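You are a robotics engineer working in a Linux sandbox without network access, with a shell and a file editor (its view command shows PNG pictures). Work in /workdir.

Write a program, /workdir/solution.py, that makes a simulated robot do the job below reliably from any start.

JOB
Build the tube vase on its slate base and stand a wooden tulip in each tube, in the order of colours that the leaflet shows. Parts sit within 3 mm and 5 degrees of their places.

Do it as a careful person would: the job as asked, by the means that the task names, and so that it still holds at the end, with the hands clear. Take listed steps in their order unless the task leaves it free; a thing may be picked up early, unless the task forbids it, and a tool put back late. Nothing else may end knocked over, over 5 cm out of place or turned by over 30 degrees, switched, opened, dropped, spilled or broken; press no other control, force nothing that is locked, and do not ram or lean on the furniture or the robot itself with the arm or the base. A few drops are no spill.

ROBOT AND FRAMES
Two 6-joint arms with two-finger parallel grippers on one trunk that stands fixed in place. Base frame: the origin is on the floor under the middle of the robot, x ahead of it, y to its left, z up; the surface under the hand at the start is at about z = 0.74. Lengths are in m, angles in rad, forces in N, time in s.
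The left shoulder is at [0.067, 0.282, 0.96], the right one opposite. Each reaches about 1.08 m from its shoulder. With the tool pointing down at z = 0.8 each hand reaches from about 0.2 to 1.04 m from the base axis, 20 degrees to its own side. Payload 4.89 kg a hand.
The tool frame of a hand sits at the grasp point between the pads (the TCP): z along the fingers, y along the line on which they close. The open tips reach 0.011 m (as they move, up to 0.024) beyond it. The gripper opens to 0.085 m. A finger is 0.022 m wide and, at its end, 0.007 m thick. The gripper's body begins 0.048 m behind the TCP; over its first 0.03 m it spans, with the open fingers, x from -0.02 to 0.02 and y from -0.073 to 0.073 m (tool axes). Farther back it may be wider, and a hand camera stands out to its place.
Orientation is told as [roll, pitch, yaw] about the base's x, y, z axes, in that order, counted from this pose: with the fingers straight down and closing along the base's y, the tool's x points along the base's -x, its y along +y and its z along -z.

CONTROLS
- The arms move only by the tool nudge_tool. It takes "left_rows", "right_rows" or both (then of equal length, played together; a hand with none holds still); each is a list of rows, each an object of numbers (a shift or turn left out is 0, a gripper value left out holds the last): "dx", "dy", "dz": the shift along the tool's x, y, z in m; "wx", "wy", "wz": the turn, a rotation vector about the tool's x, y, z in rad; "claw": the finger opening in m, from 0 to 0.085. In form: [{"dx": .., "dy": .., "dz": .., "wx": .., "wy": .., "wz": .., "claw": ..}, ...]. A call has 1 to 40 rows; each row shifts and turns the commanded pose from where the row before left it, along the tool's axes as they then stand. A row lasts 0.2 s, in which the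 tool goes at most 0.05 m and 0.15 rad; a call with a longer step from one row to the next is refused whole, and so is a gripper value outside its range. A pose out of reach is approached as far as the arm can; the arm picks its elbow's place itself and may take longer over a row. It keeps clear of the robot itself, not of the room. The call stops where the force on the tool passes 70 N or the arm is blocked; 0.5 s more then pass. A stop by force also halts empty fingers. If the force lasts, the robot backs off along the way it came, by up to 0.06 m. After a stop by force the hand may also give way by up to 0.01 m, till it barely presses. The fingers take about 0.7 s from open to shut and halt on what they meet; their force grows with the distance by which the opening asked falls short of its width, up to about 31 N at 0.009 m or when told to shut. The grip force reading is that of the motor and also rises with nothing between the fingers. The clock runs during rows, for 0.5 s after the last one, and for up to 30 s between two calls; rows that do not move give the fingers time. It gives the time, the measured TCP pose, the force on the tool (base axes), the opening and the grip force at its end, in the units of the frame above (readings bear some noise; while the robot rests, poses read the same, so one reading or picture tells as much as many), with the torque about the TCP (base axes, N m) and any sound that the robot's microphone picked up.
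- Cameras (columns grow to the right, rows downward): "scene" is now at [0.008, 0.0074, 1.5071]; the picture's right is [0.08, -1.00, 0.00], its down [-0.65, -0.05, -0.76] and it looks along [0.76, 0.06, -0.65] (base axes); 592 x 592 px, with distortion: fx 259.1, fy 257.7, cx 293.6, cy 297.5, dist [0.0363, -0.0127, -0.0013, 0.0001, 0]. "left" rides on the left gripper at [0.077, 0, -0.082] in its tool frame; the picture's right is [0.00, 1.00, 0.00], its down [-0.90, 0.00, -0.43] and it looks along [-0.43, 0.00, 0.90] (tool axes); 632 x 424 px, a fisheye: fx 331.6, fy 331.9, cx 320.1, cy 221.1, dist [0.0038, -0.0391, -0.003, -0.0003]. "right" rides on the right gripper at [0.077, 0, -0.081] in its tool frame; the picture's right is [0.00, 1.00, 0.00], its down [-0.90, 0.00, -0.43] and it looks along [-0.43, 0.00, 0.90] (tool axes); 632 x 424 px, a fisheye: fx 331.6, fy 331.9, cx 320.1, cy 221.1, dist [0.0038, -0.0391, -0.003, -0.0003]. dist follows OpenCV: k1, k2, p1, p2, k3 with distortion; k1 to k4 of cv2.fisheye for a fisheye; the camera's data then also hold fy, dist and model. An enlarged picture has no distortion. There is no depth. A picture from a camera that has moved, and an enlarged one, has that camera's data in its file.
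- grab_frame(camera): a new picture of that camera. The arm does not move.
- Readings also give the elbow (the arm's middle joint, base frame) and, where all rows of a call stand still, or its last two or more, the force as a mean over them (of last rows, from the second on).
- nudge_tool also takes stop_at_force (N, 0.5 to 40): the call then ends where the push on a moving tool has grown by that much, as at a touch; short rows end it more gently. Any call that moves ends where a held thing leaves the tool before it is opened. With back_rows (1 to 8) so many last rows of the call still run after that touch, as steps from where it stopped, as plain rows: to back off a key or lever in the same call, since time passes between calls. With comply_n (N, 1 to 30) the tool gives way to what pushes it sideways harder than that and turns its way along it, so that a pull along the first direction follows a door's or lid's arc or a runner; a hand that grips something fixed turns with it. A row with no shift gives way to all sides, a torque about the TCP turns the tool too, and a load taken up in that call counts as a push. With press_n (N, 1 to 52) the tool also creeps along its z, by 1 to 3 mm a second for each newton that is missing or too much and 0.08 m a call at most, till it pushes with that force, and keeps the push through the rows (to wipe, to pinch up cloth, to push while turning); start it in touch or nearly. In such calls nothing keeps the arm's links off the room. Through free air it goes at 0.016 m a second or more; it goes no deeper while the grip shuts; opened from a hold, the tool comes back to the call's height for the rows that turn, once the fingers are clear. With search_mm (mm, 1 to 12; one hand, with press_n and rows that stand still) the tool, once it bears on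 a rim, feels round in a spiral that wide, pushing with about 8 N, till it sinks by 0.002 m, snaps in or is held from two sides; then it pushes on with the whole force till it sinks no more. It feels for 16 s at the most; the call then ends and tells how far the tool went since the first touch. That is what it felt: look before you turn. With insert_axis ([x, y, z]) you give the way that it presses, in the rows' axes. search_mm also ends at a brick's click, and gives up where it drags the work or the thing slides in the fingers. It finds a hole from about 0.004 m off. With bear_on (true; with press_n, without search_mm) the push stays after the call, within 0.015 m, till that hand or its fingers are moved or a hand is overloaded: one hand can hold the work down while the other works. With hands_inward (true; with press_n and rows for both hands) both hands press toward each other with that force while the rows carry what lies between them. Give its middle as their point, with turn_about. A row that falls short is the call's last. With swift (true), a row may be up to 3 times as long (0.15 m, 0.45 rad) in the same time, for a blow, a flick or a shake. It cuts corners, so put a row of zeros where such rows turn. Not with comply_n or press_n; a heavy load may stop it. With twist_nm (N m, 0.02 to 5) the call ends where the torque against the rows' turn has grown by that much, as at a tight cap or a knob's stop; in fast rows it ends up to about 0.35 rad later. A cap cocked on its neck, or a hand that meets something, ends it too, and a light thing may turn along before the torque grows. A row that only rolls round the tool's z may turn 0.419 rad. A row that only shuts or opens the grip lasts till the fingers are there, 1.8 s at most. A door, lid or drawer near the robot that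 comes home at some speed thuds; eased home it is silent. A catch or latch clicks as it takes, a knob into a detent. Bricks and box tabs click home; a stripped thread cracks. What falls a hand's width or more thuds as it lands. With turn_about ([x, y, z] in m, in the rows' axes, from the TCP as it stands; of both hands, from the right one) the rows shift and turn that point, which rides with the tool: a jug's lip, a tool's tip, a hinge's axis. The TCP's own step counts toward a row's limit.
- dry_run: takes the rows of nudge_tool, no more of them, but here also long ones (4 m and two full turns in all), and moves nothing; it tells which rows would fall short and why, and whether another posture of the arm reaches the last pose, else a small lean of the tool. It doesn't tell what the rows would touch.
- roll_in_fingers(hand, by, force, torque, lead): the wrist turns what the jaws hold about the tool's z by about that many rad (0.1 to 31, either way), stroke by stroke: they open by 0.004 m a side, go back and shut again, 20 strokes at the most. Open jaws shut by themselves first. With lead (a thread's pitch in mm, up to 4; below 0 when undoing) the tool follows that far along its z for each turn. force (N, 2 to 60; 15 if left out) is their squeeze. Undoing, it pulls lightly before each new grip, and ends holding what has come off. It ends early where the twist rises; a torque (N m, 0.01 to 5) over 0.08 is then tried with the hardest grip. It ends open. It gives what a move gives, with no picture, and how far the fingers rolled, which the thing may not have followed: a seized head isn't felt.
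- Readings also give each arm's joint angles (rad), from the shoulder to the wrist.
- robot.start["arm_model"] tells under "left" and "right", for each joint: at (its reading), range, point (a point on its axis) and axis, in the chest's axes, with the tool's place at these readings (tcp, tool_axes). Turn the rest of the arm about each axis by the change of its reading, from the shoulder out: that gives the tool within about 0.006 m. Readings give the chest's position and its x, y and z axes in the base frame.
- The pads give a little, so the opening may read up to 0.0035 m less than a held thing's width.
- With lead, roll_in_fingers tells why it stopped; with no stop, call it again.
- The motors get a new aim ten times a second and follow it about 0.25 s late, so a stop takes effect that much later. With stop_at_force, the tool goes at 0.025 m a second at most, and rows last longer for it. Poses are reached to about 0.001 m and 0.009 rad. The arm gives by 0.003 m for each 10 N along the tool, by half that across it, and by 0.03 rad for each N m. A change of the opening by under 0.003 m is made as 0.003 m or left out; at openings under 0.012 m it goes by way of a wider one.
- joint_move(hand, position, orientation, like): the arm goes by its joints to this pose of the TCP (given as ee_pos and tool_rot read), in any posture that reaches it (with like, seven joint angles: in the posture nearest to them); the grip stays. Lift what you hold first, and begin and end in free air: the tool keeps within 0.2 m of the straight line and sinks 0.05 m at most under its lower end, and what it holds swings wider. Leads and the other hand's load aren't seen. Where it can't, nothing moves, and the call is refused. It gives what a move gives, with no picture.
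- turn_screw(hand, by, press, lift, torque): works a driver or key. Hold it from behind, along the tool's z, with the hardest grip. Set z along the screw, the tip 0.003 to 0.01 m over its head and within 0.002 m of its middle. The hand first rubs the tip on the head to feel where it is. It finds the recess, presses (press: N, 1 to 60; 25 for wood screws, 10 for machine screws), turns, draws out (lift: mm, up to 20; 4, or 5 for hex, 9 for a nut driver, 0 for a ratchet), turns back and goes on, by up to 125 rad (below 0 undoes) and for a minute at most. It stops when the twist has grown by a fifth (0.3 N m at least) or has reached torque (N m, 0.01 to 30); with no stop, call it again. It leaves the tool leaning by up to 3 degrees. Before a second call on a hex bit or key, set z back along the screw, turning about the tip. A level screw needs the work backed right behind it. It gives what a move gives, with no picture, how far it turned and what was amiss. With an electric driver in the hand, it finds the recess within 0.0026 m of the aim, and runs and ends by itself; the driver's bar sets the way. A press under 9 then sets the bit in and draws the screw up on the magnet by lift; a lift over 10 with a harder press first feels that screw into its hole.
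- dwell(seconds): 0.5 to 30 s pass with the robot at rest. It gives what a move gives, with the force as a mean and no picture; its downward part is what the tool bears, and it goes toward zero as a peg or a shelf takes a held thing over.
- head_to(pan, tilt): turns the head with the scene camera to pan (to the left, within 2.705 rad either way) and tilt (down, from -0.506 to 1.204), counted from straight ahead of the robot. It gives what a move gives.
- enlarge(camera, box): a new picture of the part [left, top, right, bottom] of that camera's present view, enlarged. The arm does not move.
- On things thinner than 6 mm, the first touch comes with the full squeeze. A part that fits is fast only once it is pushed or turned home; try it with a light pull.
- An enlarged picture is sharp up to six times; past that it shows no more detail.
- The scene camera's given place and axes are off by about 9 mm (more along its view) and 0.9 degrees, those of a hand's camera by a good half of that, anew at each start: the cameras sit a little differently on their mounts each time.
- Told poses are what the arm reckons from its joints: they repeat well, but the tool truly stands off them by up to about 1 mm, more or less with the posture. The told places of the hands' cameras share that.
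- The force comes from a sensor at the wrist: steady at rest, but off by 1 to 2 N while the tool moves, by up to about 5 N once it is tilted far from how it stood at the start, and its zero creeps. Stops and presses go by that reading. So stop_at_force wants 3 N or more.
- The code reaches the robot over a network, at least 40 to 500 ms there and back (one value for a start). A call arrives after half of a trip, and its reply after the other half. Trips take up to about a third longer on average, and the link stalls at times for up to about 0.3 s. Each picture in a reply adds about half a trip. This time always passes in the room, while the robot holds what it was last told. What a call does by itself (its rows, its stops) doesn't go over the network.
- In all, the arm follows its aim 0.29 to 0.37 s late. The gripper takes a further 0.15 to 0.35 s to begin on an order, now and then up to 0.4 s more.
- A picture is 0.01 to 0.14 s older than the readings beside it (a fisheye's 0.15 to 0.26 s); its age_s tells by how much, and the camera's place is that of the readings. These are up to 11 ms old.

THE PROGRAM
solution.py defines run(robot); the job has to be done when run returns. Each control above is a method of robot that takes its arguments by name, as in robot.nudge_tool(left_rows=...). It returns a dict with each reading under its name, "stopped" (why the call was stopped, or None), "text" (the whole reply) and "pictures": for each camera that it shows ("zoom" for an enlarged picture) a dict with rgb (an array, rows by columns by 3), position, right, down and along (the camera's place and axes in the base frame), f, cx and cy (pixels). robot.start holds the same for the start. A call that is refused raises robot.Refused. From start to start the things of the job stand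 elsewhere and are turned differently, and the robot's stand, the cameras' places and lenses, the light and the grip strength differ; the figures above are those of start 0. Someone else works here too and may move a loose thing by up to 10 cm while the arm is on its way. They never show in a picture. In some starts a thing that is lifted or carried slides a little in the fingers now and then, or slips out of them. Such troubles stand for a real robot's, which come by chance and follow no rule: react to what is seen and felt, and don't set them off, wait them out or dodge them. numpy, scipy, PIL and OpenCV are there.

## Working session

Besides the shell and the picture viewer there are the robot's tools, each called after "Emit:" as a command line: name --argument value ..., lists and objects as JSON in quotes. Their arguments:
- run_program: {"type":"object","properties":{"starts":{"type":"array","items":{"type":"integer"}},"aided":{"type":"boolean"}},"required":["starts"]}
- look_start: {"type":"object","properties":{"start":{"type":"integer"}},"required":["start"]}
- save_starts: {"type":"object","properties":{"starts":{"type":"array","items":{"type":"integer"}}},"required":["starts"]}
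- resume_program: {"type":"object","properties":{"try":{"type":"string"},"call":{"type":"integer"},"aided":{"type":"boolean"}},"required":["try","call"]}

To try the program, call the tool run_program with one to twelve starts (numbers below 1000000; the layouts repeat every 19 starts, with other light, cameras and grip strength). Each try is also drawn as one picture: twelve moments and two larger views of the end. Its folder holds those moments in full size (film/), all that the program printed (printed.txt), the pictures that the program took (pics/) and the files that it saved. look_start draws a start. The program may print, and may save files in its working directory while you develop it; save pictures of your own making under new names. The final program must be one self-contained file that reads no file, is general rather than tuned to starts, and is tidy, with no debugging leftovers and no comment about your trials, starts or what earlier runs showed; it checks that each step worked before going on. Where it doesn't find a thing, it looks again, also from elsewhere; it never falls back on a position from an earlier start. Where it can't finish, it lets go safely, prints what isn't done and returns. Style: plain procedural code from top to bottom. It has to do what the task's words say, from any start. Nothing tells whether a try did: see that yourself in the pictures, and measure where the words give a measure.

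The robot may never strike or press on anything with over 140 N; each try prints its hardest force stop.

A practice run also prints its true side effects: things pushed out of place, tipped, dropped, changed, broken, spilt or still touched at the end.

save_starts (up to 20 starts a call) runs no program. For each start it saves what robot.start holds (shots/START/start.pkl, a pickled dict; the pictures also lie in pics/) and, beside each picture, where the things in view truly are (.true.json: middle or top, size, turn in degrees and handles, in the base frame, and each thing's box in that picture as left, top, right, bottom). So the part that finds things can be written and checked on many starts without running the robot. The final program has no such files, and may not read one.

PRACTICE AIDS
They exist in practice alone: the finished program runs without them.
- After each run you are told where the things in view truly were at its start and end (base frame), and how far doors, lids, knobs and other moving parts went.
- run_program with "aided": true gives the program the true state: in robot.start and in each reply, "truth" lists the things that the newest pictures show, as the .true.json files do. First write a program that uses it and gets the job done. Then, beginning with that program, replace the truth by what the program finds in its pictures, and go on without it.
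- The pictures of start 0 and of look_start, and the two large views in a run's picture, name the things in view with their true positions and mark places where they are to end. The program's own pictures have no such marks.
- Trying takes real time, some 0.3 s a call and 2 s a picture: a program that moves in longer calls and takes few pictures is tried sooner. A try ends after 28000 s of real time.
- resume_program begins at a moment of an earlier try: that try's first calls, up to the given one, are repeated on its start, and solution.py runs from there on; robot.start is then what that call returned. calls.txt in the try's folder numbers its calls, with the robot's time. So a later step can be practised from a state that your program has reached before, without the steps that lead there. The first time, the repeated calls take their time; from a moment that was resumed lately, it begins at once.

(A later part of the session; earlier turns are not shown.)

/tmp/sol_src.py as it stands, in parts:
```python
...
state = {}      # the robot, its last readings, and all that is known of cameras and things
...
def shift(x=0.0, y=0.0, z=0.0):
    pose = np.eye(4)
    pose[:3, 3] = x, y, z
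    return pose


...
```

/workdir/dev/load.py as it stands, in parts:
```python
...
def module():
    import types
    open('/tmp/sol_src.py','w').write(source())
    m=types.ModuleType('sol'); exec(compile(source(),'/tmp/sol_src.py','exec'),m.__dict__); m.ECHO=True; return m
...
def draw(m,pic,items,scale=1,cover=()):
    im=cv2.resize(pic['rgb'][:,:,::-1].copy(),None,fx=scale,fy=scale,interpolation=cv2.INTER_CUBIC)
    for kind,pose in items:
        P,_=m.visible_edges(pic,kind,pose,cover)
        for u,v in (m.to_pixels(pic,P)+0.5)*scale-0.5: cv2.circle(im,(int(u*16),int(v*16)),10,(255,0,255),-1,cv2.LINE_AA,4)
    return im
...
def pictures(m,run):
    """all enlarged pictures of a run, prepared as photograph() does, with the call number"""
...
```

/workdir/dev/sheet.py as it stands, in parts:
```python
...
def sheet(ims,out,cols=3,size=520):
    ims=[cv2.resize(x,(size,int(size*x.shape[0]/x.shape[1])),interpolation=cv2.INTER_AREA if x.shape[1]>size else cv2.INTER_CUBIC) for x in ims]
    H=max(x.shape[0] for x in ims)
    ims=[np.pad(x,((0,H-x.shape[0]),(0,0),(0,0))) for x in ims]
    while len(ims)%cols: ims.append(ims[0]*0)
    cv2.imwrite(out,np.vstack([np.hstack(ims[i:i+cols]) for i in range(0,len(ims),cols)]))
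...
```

```bash
cd /workdir && cat src/60_plan.py src/70_handle.py src/80_run.py dev/log.py dev/rec.py dev/load.py dev/build.sh dev/lg.sh dev/show2.py
```

```text
# ---------------------------------------------------------------------------------------------
# Choosing the hand and the grip
# ---------------------------------------------------------------------------------------------

CLEAR = 0.03        # a part is lifted, and the fingers come down on it, straight over this height
HOVER = 0.012       # how far over its opening a part is lined up

# For each kind of part: its width between the fingers, how wide they open for it, in how many
# turns about its z it is the same, and the heights over its seat at which it enters an opening.
WIDTH = {"upright": 0.012, "wide rail": 0.056, "narrow rail": 0.042, "tube": 0.024, "tulip": 0.008}
OPENING = {"upright": 0.03, "wide rail": 0.07, "narrow rail": 0.056, "tube": 0.04, "tulip": 0.034}
PUSH = {"upright": 14, "wide rail": 14, "narrow rail": 14, "tube": 10, "tulip": 4}
TURNS = {"upright": 2, "wide rail": 2, "narrow rail": 2, "tube": 24, "tulip": 24}
ENTRIES = {"upright": (TENON,), "wide rail": (UPRIGHT_TOP - LOWER_STEP, UPPER_STEP - LOWER_STEP),
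           "narrow rail": (UPRIGHT_TOP - UPPER_STEP,), "tulip": (TUBE_LENGTH - 0.002,),
           "tube": tuple(step + SOCKET_DEPTH for step in (UPPER_STEP + RAIL_HEIGHT, LOWER_STEP + RAIL_HEIGHT, 0.0))}


def kind_of(name):
    return state["things"][name]["kind"]


def grip(kind, lean, low, depth, along=0.0):
    """The tool's pose in a part's frame: the pads reach down to `low`, and `depth` past the part's middle."""
    middle = shift(along, 0, low + depth * np.cos(lean) + 0.011 * abs(np.sin(lean)))
    return middle @ turn(y=-lean) @ DOWN @ shift(z=depth - finger_reach(WIDTH[kind]))


def grips_of(kind):
    """The grips that suit a kind of part, each with a price."""
    if kind == "upright":
        return [(grip(kind, lean, 0.078, 0.014), 0.3 * abs(lean - 0.5)) for lean in (-0.3, 0.0, 0.25, 0.5, 0.7, 0.9, 1.1)]
    if kind == "tube":
        return [(grip(kind, lean, TUBE_LENGTH - 0.02, 0.009), 0.5 * abs(lean - 0.7)) for lean in (0.0, 0.3, 0.5, 0.7, 0.9, 1.1)]
    if kind == "tulip":
        return [(grip(kind, lean, 0.146, 0.009), 0.5 * abs(lean - 1.2)) for lean in (0.9, 1.05, 1.2, 1.35, 1.5)]
    return [(turn(z=np.pi / 2) @ grip(kind, lean, 0.002, 0.005, along), abs(lean - 0.1) + 12 * abs(along))
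            for lean in (-0.4, -0.2, 0.0, 0.2, 0.4, 0.6) for along in (0.0, -0.024, 0.024, -0.05, 0.05)]


def raised(pose, height):
    return shift(z=height) @ pose


def way_out(hand, tool, opening, boxes, rise):
    """The cost and the end of the best way for empty fingers from a grip: up by `rise`, then up or back."""
    balls, best = gripper_balls(opening), (np.inf, None)
    if crowding(hand, [tool], balls, boxes) < np.inf:
        for share in (0.0, 0.5, 1.0):
            end = shift(*0.08 * unit(np.array([0, 0, 1 - share]) - share * tool[:3, 2])) @ raised(tool, rise)
            cost = crowding(hand, way_through([tool, raised(tool, rise), end], 0.025), balls, boxes) + 0.1 * abs(share - 0.5)
            best = min(best, (cost, end), key=lambda way: way[0])
    return best


def awkwardness(hand, tool):
    """A small price for a wrist that is turned away from the way the arm comes."""
    outward = tool[:2, 3] - state["shoulder"][hand][:2]
    return 0.08 * (lean_and_spin(tool)[1] - np.arctan2(outward[1], outward[0])) ** 2


def best_pick(hand, name, held_at, boxes):
    """The cost, the grip in the part's frame and the stand-off pose for taking a part by one of its like grips."""
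    kind, options = kind_of(name), [(np.inf, None, None)]
    for step in range(TURNS[kind]):
        turned = turn(z=2 * np.pi * step / TURNS[kind]) @ held_at
        tool = pose_of(name) @ turned
        if tool[2, 2] < -0.3:
            cost, stand_off = way_out(hand, tool, OPENING[kind], boxes, CLEAR)
            options.append((cost + awkwardness(hand, tool) + 2 * tool[2, 1] ** 2, turned, stand_off))
    return min(options, key=lambda option: option[0])


def best_place(hand, name, held_at, seat, boxes):
    """The cost, the turn of the part about its z and the way out, for setting it on its seat by this grip."""
    kind, options = kind_of(name), [(np.inf, None, None)]
    for step in range(TURNS[kind]):
        spin = turn(z=2 * np.pi * step / TURNS[kind])
        tool = seat @ spin @ held_at
        cost = crowding(hand, way_through([tool, raised(tool, ENTRIES[kind][0] + HOVER)], 0.025), gripper_balls(WIDTH[kind]), boxes)
        if cost < np.inf:
            leaving, stand_off = way_out(hand, tool, WIDTH[kind] + 0.012, boxes, 0.0 if kind == "tulip" else CLEAR)
            options.append((cost + leaving / 2 + awkwardness(hand, tool), spin, stand_off))
    return min(options, key=lambda option: option[0])


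def best_plan(names, seat):
    """The part of these, the hand, the grip and the stand-off pose that bring it to its seat with the most room."""
    best, least = None, np.inf
    for hand, (held_at, price) in itertools.product(HANDS, grips_of(kind_of(names[0]))):
        if price < least:
            price += best_place(hand, names[0], held_at, seat, obstacles(names[:1] if len(names) == 1 else ()))[0]
        for name in names:
            if price < least:
                cost, turned, stand_off = best_pick(hand, name, held_at, obstacles([name]))
                if price + cost < least:
                    best, least = (name, hand, turned, stand_off), price + cost
    log('plan', least, best and best[:2], best and lean_and_spin(pose_of(best[0]) @ best[2]))
    return best

# ---------------------------------------------------------------------------------------------
# Taking a part and fitting it
# ---------------------------------------------------------------------------------------------

def seat_of(place):
    return pose_of("slate") @ place


def set_slate(pose):
    """Notes where the slate is, and with it all that has been built on it."""
    note("slate", "slate", pose)
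    for name, place in state["places"].items():
        note(name, kind_of(name), pose @ place)
    built = [(kind_of(name), place) for name, place in state["places"].items() if kind_of(name) not in ("tube", "tulip")]
    built.append(("slate", np.eye(4)))
    SHAPES["vase"] = {
        "edges": np.vstack([np.c_[apply(place, SHAPES[kind]["edges"][:, :3]), SHAPES[kind]["edges"][:, 3:] @ place[:3, :3].T]
                            for kind, place in built]),
        "boxes": np.vstack([SHAPES[kind]["boxes"] + np.r_[place[:3, 3], 0, 0, 0, 0] for kind, place in built])}


def level_frame(pose, height):
    """A level frame at this height along a part's z, with its x along the part if that lies."""
    lies = abs(pose[2, 2]) < 0.5
    return shift(*apply(pose, (0, 0, height))) @ turn(z=np.arctan2(pose[1, 2], pose[0, 2]) if lies else yaw_of(pose))


def spot(hand, name, reach):
    """Looks at a part from where the hand is. True if it is within `reach` of where it was thought to be."""
    kind, guess, cover = kind_of(name), pose_of(name), all_but(name)
    pictures = close_ups(kind, guess, [hand], reach + 0.005)
    pivot = level_frame(guess, 0.1 if kind == "tulip" else 0.0)
    turning = 0.0 if kind == "tube" else 1.0
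    pose = search(pictures, kind, guess, pivot, (reach, reach, 0, 0, 0, turning * 4 * reach), 0.001, cover)
    pose, share, _ = refine(pictures, kind, pose, pivot, np.array([0.005, 0.005, 0.0001, 0.0002, 0.0002, 0.05 * turning]), cover)
    log('spot', name, twist_of(inverse(pivot) @ pose @ inverse(guess) @ pivot) * 1000, share, truth_error(kind, pose))
    if share > 0.4:
        note(name, kind, pose)
    return share > 0.4


def check_grip(hand, name):
    gap, width = finger_gap(hand), WIDTH[kind_of(name)]
    if not width - 0.0045 < gap < width + 0.003:
        raise Trouble(f"the fingers are {1000 * gap:.0f} mm apart, and the {name} is {1000 * width:.0f} mm across")


def pick(name, hand, held_at, stand_off):
    kind = kind_of(name)
    park(OTHER[hand])
    travel(hand, stand_off, OPENING[kind])
    if not spot(hand, name, 0.012):
        raise Trouble(f"the {name} is no longer where it was")
    settle(hand, raised(pose_of(name) @ held_at, CLEAR))
    if not spot(hand, name, 0.004):
        raise Trouble(f"the {name} is no longer where it was")
    tool = pose_of(name) @ held_at
    settle(hand, raised(tool, CLEAR))
    if not feel(hand, [raised(tool, height) for height in (0.025, 0.02, 0.015, 0.011, 0.008, 0.005, 0.003, 0.0015, 0.0)], 6):
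        log('stopped', (tool_pose(hand) - tool)[:3, 3])
        if apart(tool_pose(hand), tool) > 0.003:
            raise Trouble(f"the fingers met something on their way down to the {name}")
    set_fingers(hand, 0.0)
    log('gap', finger_gap(hand), state["readings"][hand + "_grip_force"], state["readings"][hand + "_wrist_force"])
    check_grip(hand, name)
    slip = twist_of(inverse(tool_pose(hand)) @ tool)
    state["held"][hand] = (name, step_of(slip * (1, 0, 1, 0, 1, 0)) @ inverse(held_at))
    note(name, kind, None)
    move(hand, [raised(state["aim"][hand], CLEAR)], pace=0.4)
    check_grip(hand, name)


def held_pose(hand):
    return tool_pose(hand) @ state["held"][hand][1]


def measure_vase(hand, seat):
    """Looks where the vase stands, with the camera of the hand that is about to add to it."""
    guess, kind = pose_of("slate"), kind_of(state["held"][hand][0])
    cover = all_but("slate", *state["places"]) + ([] if kind == "tube" else placed_boxes(kind, held_pose(hand)))
    pictures = close_ups("vase", guess, [hand])
    if kind in ("upright", "tube"):
        pictures.append(photograph(hand, patch(seat[:3, 3], 0.055, 0.06, ENTRIES[kind][0])))
    pivot = shift(*seat[:2, 3], guess[2, 3]) @ turn(z=yaw_of(guess))
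    pose = search(pictures, "vase", guess, pivot, (0.006, 0.006, 0, 0, 0, 0.02), 0.001, cover)
    pose, share, _ = refine(pictures, "vase", pose, pivot, np.array([0.005, 0.005, 0.0001, 0.0002, 0.0002, 0.02]), cover)
    log('vase', twist_of(inverse(pivot) @ pose @ inverse(guess) @ pivot) * 1000, share, truth_error("slate", pose))
    if share > 0.35:
        set_slate(pose)
    return share > 0.35


def side_view(camera, hand, seat):
    """A picture of the held part and its seat from another camera, set straight by the vase that it shows."""
    kind, slate = kind_of(state["held"][hand][0]), pose_of("slate")
    picture = photograph(camera, np.vstack([corners_of(kind, held_pose(hand), 0.025), patch(seat[:3, 3], 0.05, 0.06, -0.02)]))
    cover = all_but("slate", *state["places"]) + ([] if kind == "tube" else placed_boxes(kind, held_pose(hand)))
    pose, share, _ = refine([picture], "vase", slate, seat, np.array([0.001, 0.001, 0.001, 0.0002, 0.0002, 0.001]), cover)
    log('  side', camera, (pose @ inverse(slate) @ seat - seat)[:3, 3] * 1000, share)
    if share > 0.35:
        picture["told"] = slate @ inverse(pose) @ picture["told"]
    return picture


def measure_hold(hand, seat):
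    """Looks at how the part now lies in the fingers, in which it may have slid and turned."""
    name, hold = state["held"][hand]
    kind, tool, cover = kind_of(name), tool_pose(hand), all_but(name)
    pictures = close_ups(kind, tool @ hold, [hand], 0.02) + [side_view(camera, hand, seat) for camera in (OTHER[hand], "scene")]
    pivot = tool @ shift(z=finger_reach(WIDTH[kind]) - 0.01)
    pose = search(pictures, kind, tool @ hold, pivot, (0.015, 0, 0.015, 0, 0.15, 0), 0.001, cover)
    pose, share, _ = refine(pictures, kind, pose, pivot, np.array([0.002, 0.001, 0.002, 0.003, 0.02, 0.003]), cover)
    log('hold', name, twist_of(inverse(pivot) @ pose @ inverse(tool @ hold) @ pivot) * 1000, share, truth_error(kind, tool @ hold), truth_error(kind, pose))
    if share > 0.3:
        state["held"][hand] = (name, inverse(tool) @ pose)


def lower(hand, level, kind):
    """Lowers the tool toward this level, slowly where the part enters an opening. Gives the height that is left."""
    start = state["aim"][hand]
    height, poses = start[2, 3] - level, []
    while height > -0.004:
        near = min(abs(height - 0.001 - entry) for entry in (*ENTRIES[kind], 0.0))
        height -= np.clip(near - 0.003, 0.001, 0.005)
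        poses.append(raised(start, level + height - start[2, 3]))
    feel(hand, poses, PUSH[kind])
    log('lowered', (tool_pose(hand)[:2, 3] - start[:2, 3]) * 1000, (tool_pose(hand)[2, 3] - level) * 1000, state["readings"][hand + "_wrist_force"], bool(state["readings"]["stopped"]))
    return tool_pose(hand)[2, 3] - level


def feel_round(hand, kind):
    """Feels for the opening in a small spiral while the part bears on its rim."""
    before = tool_pose(hand)
    play(hand, [], rest=5, press_n=PUSH[kind], search_mm=3.0, insert_axis=[float(v) for v in -before[2, :3]])
    state["aim"][hand] = tool_pose(hand)
    log('searched', (tool_pose(hand) - before)[:3, 3] * 1000, state["readings"][hand + "_wrist_force"])


def insert(hand, place, spin):
    """Lines the held part up over its seat and lowers it. Gives True once it sits there."""
    kind = kind_of(state["held"][hand][0])
    height = ENTRIES[kind][0] + HOVER
    hover = raised(seat_of(place) @ spin @ inverse(state["held"][hand][1]), height)
    if kind not in ("upright", "tube"):
        hover = shift(*pose_of("slate")[:3, 0] * -0.09) @ hover
    travel(hand, hover)
    if kind != "tulip":
        measure_vase(hand, seat_of(place))
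    seat = seat_of(place)
    measure_hold(hand, seat)
    tool = seat @ spin @ inverse(state["held"][hand][1])
    settle(hand, raised(tool, height))
    left = lower(hand, tool[2, 3], kind)
    for _ in range(2):
        if left > 0.002:
            measure_hold(hand, seat)
            left = held_pose(hand)[2, 3] - seat[2, 3]
        if left > 0.002:
            feel_round(hand, kind)
            left = lower(hand, tool_pose(hand)[2, 3] - held_pose(hand)[2, 3] + seat[2, 3], kind)
    if left > 0.002:
        move(hand, [raised(state["aim"][hand], height - left + 0.005)], pace=0.3)
    return left <= 0.002


def fit(hand, place):
    name, hold = state["held"][hand]
    kind = kind_of(name)
    cost, spin, stand_off = best_place(hand, name, inverse(hold), seat_of(place), obstacles())
    if spin is None:
        raise Trouble(f"the {name} cannot be brought to its place as it is held")
    log('place', cost, lean_and_spin(seat_of(place) @ spin @ inverse(hold)))
    if not any(insert(hand, place, spin) for _ in range(3)):
        raise Trouble(f"the {name} does not go down to its seat")
    set_fingers(hand, WIDTH[kind] + 0.012)
    state["held"][hand] = None
    state["places"][name] = place
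    set_slate(pose_of("slate"))
    move(hand, [raised(state["aim"][hand], 0.0 if kind == "tulip" else CLEAR), stand_off], pace=0.6)
    photograph("scene", corners_of(kind, seat_of(place), 0.03))  # dev
    log('placed', name, truth_error(kind, seat_of(place)))

def steps():
    """The leaflet's steps: the parts that may go to each place, and that place in the slate's frame."""
    top = SLATE_HEIGHT
    return ([(UPRIGHTS, shift(0, y, top)) for y in (SLOT, -SLOT)]
            + [(("wide rail",), shift(z=top + LOWER_STEP)), (("narrow rail",), shift(z=top + UPPER_STEP))]
            + [(TUBES, shift(0, y, top - SOCKET_DEPTH)) for y in HOLES]
            + [((name,), shift(0, y, top - SOCKET_DEPTH + 0.002)) for name, y in zip(TULIPS[::-1], HOLES[::-1])])


def run(robot):
    begin(robot)
    survey()
    set_slate(pose_of("slate"))
    for names, place in steps():
        name, hand, held_at, stand_off = best_plan([name for name in names if name not in state["places"]], seat_of(place))
        pick(name, hand, held_at, stand_off)
        fit(hand, place)
    for hand in HANDS:
        park(hand)


def _fmt(v):
    if isinstance(v, str): return v
    if isinstance(v, (bool, np.bool_)) or v is None: return str(v)
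    try:
        a = np.asarray(v, float)
    except Exception:
        return '(' + ' '.join(_fmt(x) for x in v) + ')' if isinstance(v, (tuple, list)) else str(v)
    if a.ndim == 0: return '%.4g' % a
    return '[' + ' '.join(_fmt(x) for x in np.round(a, 4)) + ']'
def log(*items):
    LOG.append('#%s ' % state.get('call', 0) + ' '.join(_fmt(v) for v in items))
    if ECHO: print(LOG[-1])
LOG = []; ECHO = False

_TN = {'slate': ('slate base', 0.012), 'upright': ('oak upright', 0.0505), 'wide rail': ('wide rail', 0.006), 'narrow rail': ('narrow rail', 0.006), 'tube': ('glass tube', 0.069), 'tulip': ('wooden tulip', 0.1245)}
def truth_error(kind, pose):
    n, h = _TN[kind]; c = apply(pose, (0, 0, h))
    ts = [t for t in state.get('truth') or [] if t['name'] == n]
    if not ts: return 'T?'
    t = min(ts, key=lambda t: np.linalg.norm(c - t['centre']))
    e = (c - t['centre']) * 1000
    return 'E(%.1f %.1f %.1f tilt %s)' % (*e, t['tilt'])


# ---- development recorder ----
import pickle, time, traceback
_inner_run = run
class _Recorder:
    def __init__(self, robot):
        self._r = robot; self.start = robot.start; self.Refused = robot.Refused
        self.log = [('start', None, self._slim(robot.start))]
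    def _slim(self, r):
        r = dict(r)
        r['pictures'] = {k: {a: (cv2.imencode('.png', b, [16, 1])[1] if a == 'rgb' else b) for a, b in v.items()} for k, v in r.get('pictures', {}).items()}
        return r
    def __getattr__(self, name):
        def call(**kw):
            r = getattr(self._r, name)(**kw)
            self.log.append((name, kw, self._slim(r)))
            n = len(self.log) - 1
            if r.get('truth'): state['truth'] = r['truth']
            extra = [l for l in r['text'].split('\n') if name in ('nudge_tool', 'dwell') and not l.startswith(('time_s', 'left_', 'right_', 'chest', 'head pan', 'stops so', 'left joints', 'right joints'))]
            extra = [l.replace('the force on the tool changed by as much as was asked; the commanded pose now lies on the row\'s line, as far along as the tool got', 'force') for l in extra]
            if extra: LOG.append('   #%d t=%.0f ' % (n, r.get('time_s', 0)) + ' | '.join(extra)[:400])
            state['call'] = n
            return r
        return call
def run(robot):
    rec = _Recorder(robot)
    try:
        _inner_run(rec)
    except Exception:
        LOG.append(traceback.format_exc()); print('CRASH', traceback.format_exc().strip().split('\n')[-1])
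    open('log.txt', 'w').write('\n'.join(LOG) + '\n')
    pickle.dump({k: state.get(k) for k in ('correction', 'things', 'table', 'mount', 'places', 'held', 'backdrop', 'left bound', 'surveyed')}, open('state.pkl', 'wb'))
    pickle.dump(rec.log, open('rec.pkl', 'wb'))
import glob,os,sys,pickle,json,cv2,numpy as np
def source(): return ''.join(open(f).read() for f in sorted(glob.glob('/workdir/src/*.py'))+['/workdir/dev/log.py'])
def module():
    import types
    open('/tmp/sol_src.py','w').write(source())
    m=types.ModuleType('sol'); exec(compile(source(),'/tmp/sol_src.py','exec'),m.__dict__); m.ECHO=True; return m
def prep(m,pic,cam,cover=None):
    pic.update(camera=cam,told=m.told_pose(pic),cover=cover or [])
    pic['image']=cv2.GaussianBlur(pic['rgb'].astype(np.float32),(0,0),0.7); return pic
def draw(m,pic,items,scale=1,cover=()):
    im=cv2.resize(pic['rgb'][:,:,::-1].copy(),None,fx=scale,fy=scale,interpolation=cv2.INTER_CUBIC)
    for kind,pose in items:
        P,_=m.visible_edges(pic,kind,pose,cover)
        for u,v in (m.to_pixels(pic,P)+0.5)*scale-0.5: cv2.circle(im,(int(u*16),int(v*16)),10,(255,0,255),-1,cv2.LINE_AA,4)
    return im
def fat(r):
    r=dict(r); r['pictures']={k:{a:(cv2.imdecode(b,1) if a=='rgb' else b) for a,b in v.items()} for k,v in r.get('pictures',{}).items()}; return r
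class End(BaseException): pass
class Replay:
    class Refused(Exception): pass
    def __init__(s,run,stop=None):
        s.log=pickle.load(open(f'/workdir/runs/{run}/rec.pkl','rb')); s.start=fat(s.log[0][2]); s.i=0; s.stop=stop
    def __getattr__(s,name):
        def call(**kw):
            s.i+=1
            if s.i>=len(s.log) or s.log[s.i][0]!=name or (s.stop and s.i>=s.stop): raise End(f'call {s.i}: {name}')
            return fat(s.log[s.i][2])
        return call
def pictures(m,run):
    """all enlarged pictures of a run, prepared as photograph() does, with the call number"""
    rp=Replay(run); m.begin(rp); out=[]
    for i,(name,kw,r) in enumerate(rp.log):
        if 'left_ee_pos' in r: m.state['readings']=r
        if name=='enlarge':
            p=prep(m,fat(r)['pictures']['zoom'],kw['camera'],m.covering_boxes(kw['camera'])); p['call']=i; p['truth']=r.get('truth')
            if kw['camera']!='scene': p['tool']=p['told']@m.inverse(m.state['mount'][kw['camera']]); p['gap']=m.finger_gap(kw['camera'])
            out.append(p)
    return out
cd /workdir; cat src/*.py dev/log.py dev/rec.py > solution.py; python -c "import ast;ast.parse(open('/workdir/solution.py').read())"
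# usage: lg.sh RUN [exclude regex]
sed -n '/colours/,$p' /workdir/runs/$1/log.txt | grep -v -E "${2:-XXXX}|: force$|^  File|^    [a-z~_ ]|^Traceback" | cut -c1-260
from load import *
from sheet import sheet
m=module(); ims=[]
for run,calls in eval(sys.argv[1]):
    for p in pictures(m,run):
        if p['call'] in calls:
            im=p['rgb'][:,:,::-1].copy(); cv2.putText(im,run[-2:]+':'+str(p['call']),(5,25),0,0.8,(0,255,255),2); ims.append(im)
sheet(ims,'../v/a.png',int(sys.argv[2]),int(sys.argv[3]))
```

View /workdir/start0/pics/000_scene.png

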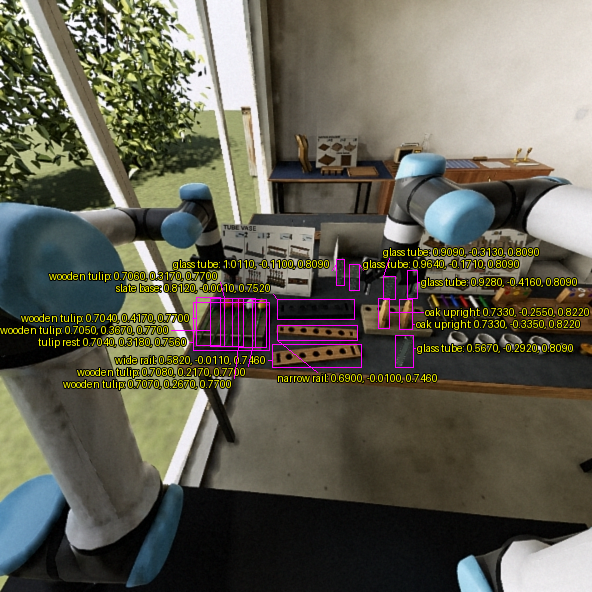

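```bash
cd /workdir && ls runs && sh dev/lg.sh 010_start21 "XXXX" | tail -90 && cat dev/show.py dev/sheet.py && ls runs/010_start21 runs/010_start21/film | head -40
```

```text
002_start0
003_start0
004_start0
004_start7
005_start0
006_start21
006_start24
006_start28
006_start30
006_start32
006_start36
007_start21
007_start30
007_start32
008_start0
008_start21
009_start0
009_start21
010_start0
010_start21
#109   side scene [-0.2493 -0.0836 -0.4693] 0.8676
#109 hold first upright [-0.5593 -0.1632 0.3918 -2.357 4.176 -0.5804] 0.9491 E(0.2 -0.1 0.1 tilt 0) E(0.7 -0.2 0.0 tilt 0)
#114 lowered [-0.2225 -0.3347] 0.6606 [-1.9 -0.3 12.4] False
#117 placed first upright E(1.3 0.2 -0.5 tilt 0)
#117 plan 0.4901 (wide rail left) ([0 -0 0] -1.404)
#120 spot wide rail [-0.0029 0.3151 0.026 -0.0063 0.0005 0.4577] 0.9575 E(0.4 1.0 -0.9 tilt 0)
#125 spot wide rail [0.1039 0.2234 -0.0048 0.0023 0.0004 0.1491] 0.8998 E(0.5 1.3 -1.0 tilt 0)
#131 gap 0.056 42.8 [0.3 0.1 -0.2]
#132 place 0.09365 ([0 0 0] -1.601)
#134 vase [-0.5879 0.496 -0.0324 0.0145 0.0154 -3.21] 0.7824 E(0.8 0.6 -1.0 tilt 0)
#136   side right [-0.0045 -0.0752 1.23] 0.9088
#137   side scene [0.0941 -0.4716 -0.3916] 0.7024
#137 hold wide rail [0.234 0.7865 0.3809 -0.77 0.9883 0.6674] 0.8861 E(0.2 0.5 -0.7 tilt 0) E(1.0 0.7 -1.0 tilt 0)
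#143 lowered [0.0733 0.3411] -0.2908 [-1.2 1.2 7] False
#146 placed wide rail E(0.8 0.6 -1.0 tilt 0)
#146 plan 0.6642 (narrow rail left) ([-0.2 -0.0042 0] -1.55)
#148 spot narrow rail [-0.0765 -0.1624 0.017 -0.0055 -0 -0.0201] 0.9295 E(0.8 -0.4 -1.0 tilt 0)
#153 spot narrow rail [0.2243 0.3667 0.0194 -0.0108 -0.0002 0.0625] 0.9402 E(1.0 -0.0 -0.9 tilt 0)
#159 gap 0.0419 42.8 [0 0.5 -0.9]
#160 place 0.09472 ([-0.1989 0.0068 0] -1.605)
#162 vase [-0.3682 -0.1783 0.0184 0.0097 0.0052 -1.682] 0.7432 E(0.4 0.4 -1.0 tilt 0)
#164   side right [0.2217 -0.0864 1.227] 0.8522
#165   side scene [0.3278 -0.318 -0.2575] 0.7234
#165 hold narrow rail [0.5758 0.7627 0.1023 0.1205 -0.2603 3.55] 0.8876 E(0.2 -0.2 -1.2 tilt 0) E(1.0 0.3 -1.4 tilt 0)
#170 lowered [0.2454 0.0352] -0.2273 [-0.9 1.8 4.9] False
#173 placed narrow rail E(0.4 0.4 -1.0 tilt 0)
#173 plan 0.3112 (tube 4 right) ([0.1812 -0.6761 0] 0.2618)
#176 spot tube 4 [1.032 -0.1935 0.0059 -0.0045 0.0069 0] 0.9194 E(1.3 -0.2 -1.0 tilt 0)
#181 spot tube 4 [1.092 0.4793 0.0082 -0.0022 0.0044 -0] 0.8089 E(2.4 0.3 -1.0 tilt 0)
#185 gap 0.0239 43.6 [0.3 0.3 1.7]
#186 place 0.3069 ([0.4785 -0.5137 0] 0.7498)
#189 vase [0.2772 -0.2152 -0.0246 0.0005 -0.0617 1.747] 0.7973 E(0.9 0.2 -1.0 tilt 0)
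#191   side left [0.9241 -0.7389 -0.7049] 0.8627
#192   side scene [0.2958 -0.1953 -1.142] 0.8788
#192 hold tube 4 [10.3 -0.8056 10.15 1.35 -4.463 -1.163] 0.7322 E(1.6 1.4 -1.8 tilt 0) E(1.5 0.1 -16.2 tilt 0)
#198 lowered [0.1574 0.6642] -3.652 [0.8 0.2 0.6] False
#201 placed tube 4 E(1.1 0.2 -0.0 tilt 0)
#201 plan 0.3166 (tube 5 right) ([0.1812 -0.6761 0] 0.2618)
#203 spot tube 5 [0.9352 0.3298 -0.0038 -0.0041 -0.004 -0] 0.8688 E(2.1 0.6 -1.0 tilt 0)
#208 spot tube 5 [0.4837 0.2279 0.0166 -0.0091 0.0035 -0] 0.8425 E(2.6 0.8 -1.0 tilt 0)
#214 gap 0.0236 44.1 [0.1 0 1.8]
#215 place 0.3188 ([0.6009 -0.3745 0] 1.013)
#218 vase [-0.197 -0.0667 -0.0191 -0.0039 -0.0479 -0.0095] 0.7402 E(0.7 0.2 -1.1 tilt 0)
#220   side left [0.9209 -0.4751 -0.3546] 0.8636
#221   side scene [0.4971 -0.1519 -1.036] 0.8726
#221 hold tube 5 [10.26 -0.6328 9.66 0.6555 1.093 -0.5835] 0.8284 E(1.0 1.9 -0.9 tilt 0) E(0.8 0.2 -14.9 tilt 0)
#227 lowered [0.2072 -0.7068] -6.601 [1.2 0.3 -0.1] False
#230 placed tube 5 E(0.3 1.1 -0.1 tilt 0)
#230 plan 0.3358 (tube 2 right) ([-0.1812 -0.6761 0] -0.2618)
#231 astray 0.003141 0.005565
#232 spot tube 2 [9.345 -2.857 0.0003 -0.0153 0.0037 0] 0.6513 E(10.3 -2.7 -1.0 tilt 0)
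#237 spot tube 2 [1.926 -0.8269 0.0041 -0.0106 0.0036 0] 0.6327 E(12.2 -3.5 -1.0 tilt 0)
#243 gap 0.0229 44.3 [-0.8 -0.2 2.2]
#244 place 0.3189 ([0.4793 -0.5129 0] 0.7516)
#247 vase [-0.0766 0.129 -0.0361 -0.0116 -0.0853 1.145] 0.7478 E(0.6 0.3 -1.1 tilt 0)
#249   side left [1.258 -1.034 -0.7578] 0.88
#250   side scene [-0.2665 -0.4479 -0.1939] 0.8591
#250 hold tube 2 [8.197 -0.3257 -8.925 1.441 2.51 -1.274] 0.7868 E(9.3 8.6 -1.1 tilt 0) E(0.7 -0.0 0.4 tilt 0)
#254 lowered [1.315 1.833] 0.5491 [-0.4 -1.8 7.7] False
#257 placed tube 2 E(0.6 -0.7 -0.1 tilt 0)
#257 plan 0.3883 (tube 3 left) ([-0.6062 -0.35 0] -1.047)
#258 astray 0.003447 0.00345
#260 spot tube 3 [1.088 -1.071 -0.0105 -0.0029 -0.0012 0] 0.7532 E(1.7 -0.9 -1.0 tilt 0)
#265 spot tube 3 [0.1702 -0.1213 0.018 -0.0028 0.0095 -0] 0.8015 E(1.9 -1.0 -1.0 tilt 0)
#271 gap 0.0232 43.8 [0.3 0.6 -2.2]
#272 place 0.3418 ([-0.0229 -0.6998 0] -0.0327)
#275 vase [0.4224 0.9348 0.0194 -0.0591 0.0341 0.2361] 0.7286 E(1.0 1.2 -1.1 tilt 0)
#277   side right [-0.3834 -0.6746 1.291] 0.8152
#278   side scene [-0.8719 -0.9322 0.2497] 0.7344
#278 hold tube 3 [10.45 -0.4396 9.094 2.343 -3.517 -1.978] 0.799 E(2.2 0.6 -1.4 tilt 0) E(0.4 0.2 -15.1 tilt 0)
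#284 lowered [0.807 0.3623] -4.091 [-0.9 0.1 -2] False
#287 placed tube 3 E(0.5 1.2 -0.1 tilt 0)
#287 plan 0.5211 (tube 1 right) ([0.1294 -0.483 0] 0.2618)
#289 astray 0.003538 0.01023
#290 spot tube 1 [0.7727 -0.0022 0.006 -0.0033 0.0031 0] 0.8664 E(0.8 -0.2 -1.0 tilt 0)
#295 spot tube 1 [0.3418 0.2019 0.0057 -0.003 -0.002 -0] 0.9126 E(1.2 0.0 -1.0 tilt 0)
#301 gap 0.0232 44.2 [0.3 0.4 1.2]
#302 place 0.3594 ([0.4272 -0.2656 0] 1.015)
#305 vase [-0.0469 -0.236 0.0508 -0.007 0.0371 0.7135] 0.8083 E(0.9 1.0 -1.0 tilt 0)
#307   side left [0.0606 0.5515 0.7254] 0.7439
#308   side scene [-0.532 -0.6584 0.1779] 0.7774
#308 hold tube 1 [8.141 -0.4134 13.16 1.363 -0.7998 -0.7677] 0.7679 E(1.0 1.1 -1.2 tilt 0) E(1.1 0.2 -16.6 tilt 0)
#314 lowered [-0.1711 0.4537] -5.592 [1.3 0.4 -0.1] False
#317 placed tube 1 E(0.9 1.0 -0.0 tilt 0)
#317 plan 0.4276 (tulip 5 left) ([-0.0024 0.2202 0] 0.01108)
#320 spot tulip 5 [-0.256 -0.0721 0.0006 0 -0.001 2.722] 0.8415 E(-0.1 1.4 -2.5 tilt 90)
#325 spot tulip 5 [-0.5074 0.0366 0.0007 -0.0001 -0.001 -1.309] 0.8818 E(-0.6 1.4 -2.5 tilt 90)
#331 gap 0.0184 43.6 [-0.3 -0.9 0.5]
<run_path>.Trouble: the fingers are 18 mm apart, and the tulip 5 is 8 mm across

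from load import *
from sheet import sheet
m=module(); P=pictures(m,sys.argv[1]); calls=eval(sys.argv[2])
if not calls: print([(p['call'],p['camera'][0],int(p['f'])) for p in P]); sys.exit()
ims=[]
for p in P:
    if p['call'] in calls:
        im=p['rgb'][:,:,::-1].copy(); cv2.putText(im,str(p['call']),(5,25),0,0.8,(0,255,255),2); ims.append(im)
sheet(ims,'../v/a.png',int(sys.argv[3]),int(sys.argv[4]))
import sys,pickle,cv2,numpy as np
def sheet(ims,out,cols=3,size=520):
    ims=[cv2.resize(x,(size,int(size*x.shape[0]/x.shape[1])),interpolation=cv2.INTER_AREA if x.shape[1]>size else cv2.INTER_CUBIC) for x in ims]
    H=max(x.shape[0] for x in ims)
    ims=[np.pad(x,((0,H-x.shape[0]),(0,0),(0,0))) for x in ims]
    while len(ims)%cols: ims.append(ims[0]*0)
    cv2.imwrite(out,np.vstack([np.hstack(ims[i:i+cols]) for i in range(0,len(ims),cols)]))
if __name__=='__main__':
    L=pickle.load(open(sys.argv[1],'rb'))['log']
    idx=eval(sys.argv[2]); 
    sheet([L[i]['pic']['rgb'][:,:,::-1] for i in idx],'/workdir/v/a.png',int(sys.argv[3]),int(sys.argv[4]))
runs/010_start21:
calls.txt
film
film.png
log.txt
pics
printed.txt
rec.pkl
solution.py
state.pkl

runs/010_start21/film:
00_0s.png
01_19s.png
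02_55s.png
03_87s.png
04_123s.png
05_158s.png
06_209s.png
07_262s.png
08_324s.png
09_402s.png
10_514s.png
11_626s.png
```

```bash
cd /workdir/dev && cat > d1.py <<'E'
from load import *
from sheet import sheet
m=module(); P=pictures(m,sys.argv[1]); calls=eval(sys.argv[2])
st=pickle.load(open(f'/workdir/runs/{sys.argv[1]}/state.pkl','rb')); m.state['correction']=st['correction']
ims=[]
for p in P:
    if p['call'] in calls:
        items=[]
        for t in p['truth'] or []:
            if t['name']=='glass tube': items.append(('tube',m.shift(*t['centre'])@m.shift(z=-0.069-0.001)))
        im=m.cv2.resize(p['rgb'][:,:,::-1].copy(),None,fx=1,fy=1)
        cv2.putText(im,str(p['call']),(5,25),0,0.8,(0,255,255),2); ims.append(im)
        im=draw(m,p,items); ims.append(im)
sheet(ims,'../v/a.png',int(sys.argv[3]),int(sys.argv[4]))
E
python d1.py 010_start21 "[190,191,192,232]" 4 480; python - <<'E'
import json
t=json.load(open('/workdir/shots/2/pics/000_scene.true.json')) if __import__('os').path.exists('/workdir/shots/2/pics/000_scene.true.json') else None
print(t if not isinstance(t,list) else [x for x in t if x['name'] in('glass tube',)][:2])
E
```

```text
{'time_s': 0.0, 'things': [{'name': 'slate base', 'centre': [0.773, 0.011, 0.752], 'size': [0.312, 0.09, 0.024], 'yaw': -92.0, 'tilt': 0, 'foot_top_z': [0.74, 0.764], 'box': [248, 329, 327, 353]}, {'name': 'oak upright', 'centre': [0.723, -0.248, 0.822], 'size': [0.012, 0.058, 0.127], 'yaw': -87.0, 'tilt': 0, 'foot_top_z': [0.759, 0.886], 'box': [351, 326, 361, 354]}, {'name': 'oak upright', 'centre': [0.726, -0.328, 0.822], 'size': [0.012, 0.058, 0.127], 'yaw': -87.0, 'tilt': 0, 'foot_top_z': [0.759, 0.886], 'box': [371, 326, 384, 354]}, {'name': 'wide rail', 'centre': [0.567, -0.069, 0.746], 'size': [0.308, 0.056, 0.012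], 'yaw': -80.0, 'tilt': 0, 'foot_top_z': [0.74, 0.752], 'box': [264, 374, 354, 399]}, {'name': 'narrow rail', 'centre': [0.668, -0.002, 0.746], 'size': [0.308, 0.042, 0.012], 'yaw': -89.0, 'tilt': 0, 'foot_top_z': [0.74, 0.752], 'box': [250, 356, 332, 368]}, {'name': 'glass tube', 'centre': [0.653, -0.309, 0.809], 'size': [0.024, 0.024, 0.138], 'yaw': -15.0, 'tilt': 0, 'foot_top_z': [0.74, 0.878], 'box': [370, 341, 383, 372]}, {'name': 'wooden tulip', 'centre': [0.723, 0.316, 0.77], 'size': [0.034, 0.033, 0.249], 'yaw': -89.0, 'tilt': 90, 'foot_top_z': [0.75, 0.789], 'box': [199, 321, 220, 371]}, {'name': 'glass tube', 'centre': [0.925, -0.05, 0.809], 'size': [0.024, 0.024, 0.138], 'yaw': 76.0, 'tilt': 0, 'foot_top_z': [0.74, 0.878], 'box': [300, 294, 307, 320]}, {'name': 'wooden tulip', 'centre': [0.725, 0.216, 0.77], 'size': [0.034, 0.033, 0.249], 'yaw': -89.0, 'tilt': 90, 'foot_top_z': [0.75, 0.789], 'box': [227, 322, 244, 371]}, {'name': 'glass tube', 'centre': [0.835, -0.194, 0.809], 'size': [0.024, 0.024, 0.138], 'yaw': -58.0, 'tilt': 0, 'foot_top_z': [0.74, 0.878], 'box': [334, 312, 343, 335]}, {'name': 'wooden tulip', 'centre': [0.722, 0.416, 0.77], 'size': [0.034, 0.033, 0.249], 'yaw': -89.0, 'tilt': 90, 'foot_top_z': [0.75, 0.789], 'box': [170, 321, 197, 371]}, {'name': 'glass tube', 'centre': [0.582, -0.278, 0.809], 'size': [0.024, 0.024, 0.138], 'yaw': 120.0, 'tilt': 0, 'foot_top_z': [0.74, 0.878], 'box': [365, 356, 380, 386]}, {'name': 'wooden tulip', 'centre': [0.724, 0.266, 0.77], 'size': [0.034, 0.033, 0.249], 'yaw': -89.0, 'tilt': 90, 'foot_top_z': [0.75, 0.789], 'box': [213, 321, 232, 371]}, {'name': 'glass tube', 'centre': [0.879, -0.247, 0.809], 'size': [0.024, 0.024, 0.138], 'yaw': -127.0, 'tilt': 0, 'foot_top_z': [0.74, 0.878], 'box': [344, 313, 351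, 329]}, {'name': 'wooden tulip', 'centre': [0.723, 0.366, 0.77], 'size': [0.034, 0.033, 0.249], 'yaw': -89.0, 'tilt': 90, 'foot_top_z': [0.75, 0.789], 'box': [185, 325, 205, 371]}, {'name': 'tulip rest', 'centre': [0.721, 0.317, 0.756], 'size': [0.254, 0.224, 0.032], 'yaw': -89.0, 'tilt': 0, 'foot_top_z': [0.74, 0.772], 'box': [166, 326, 247, 374]}]}
```

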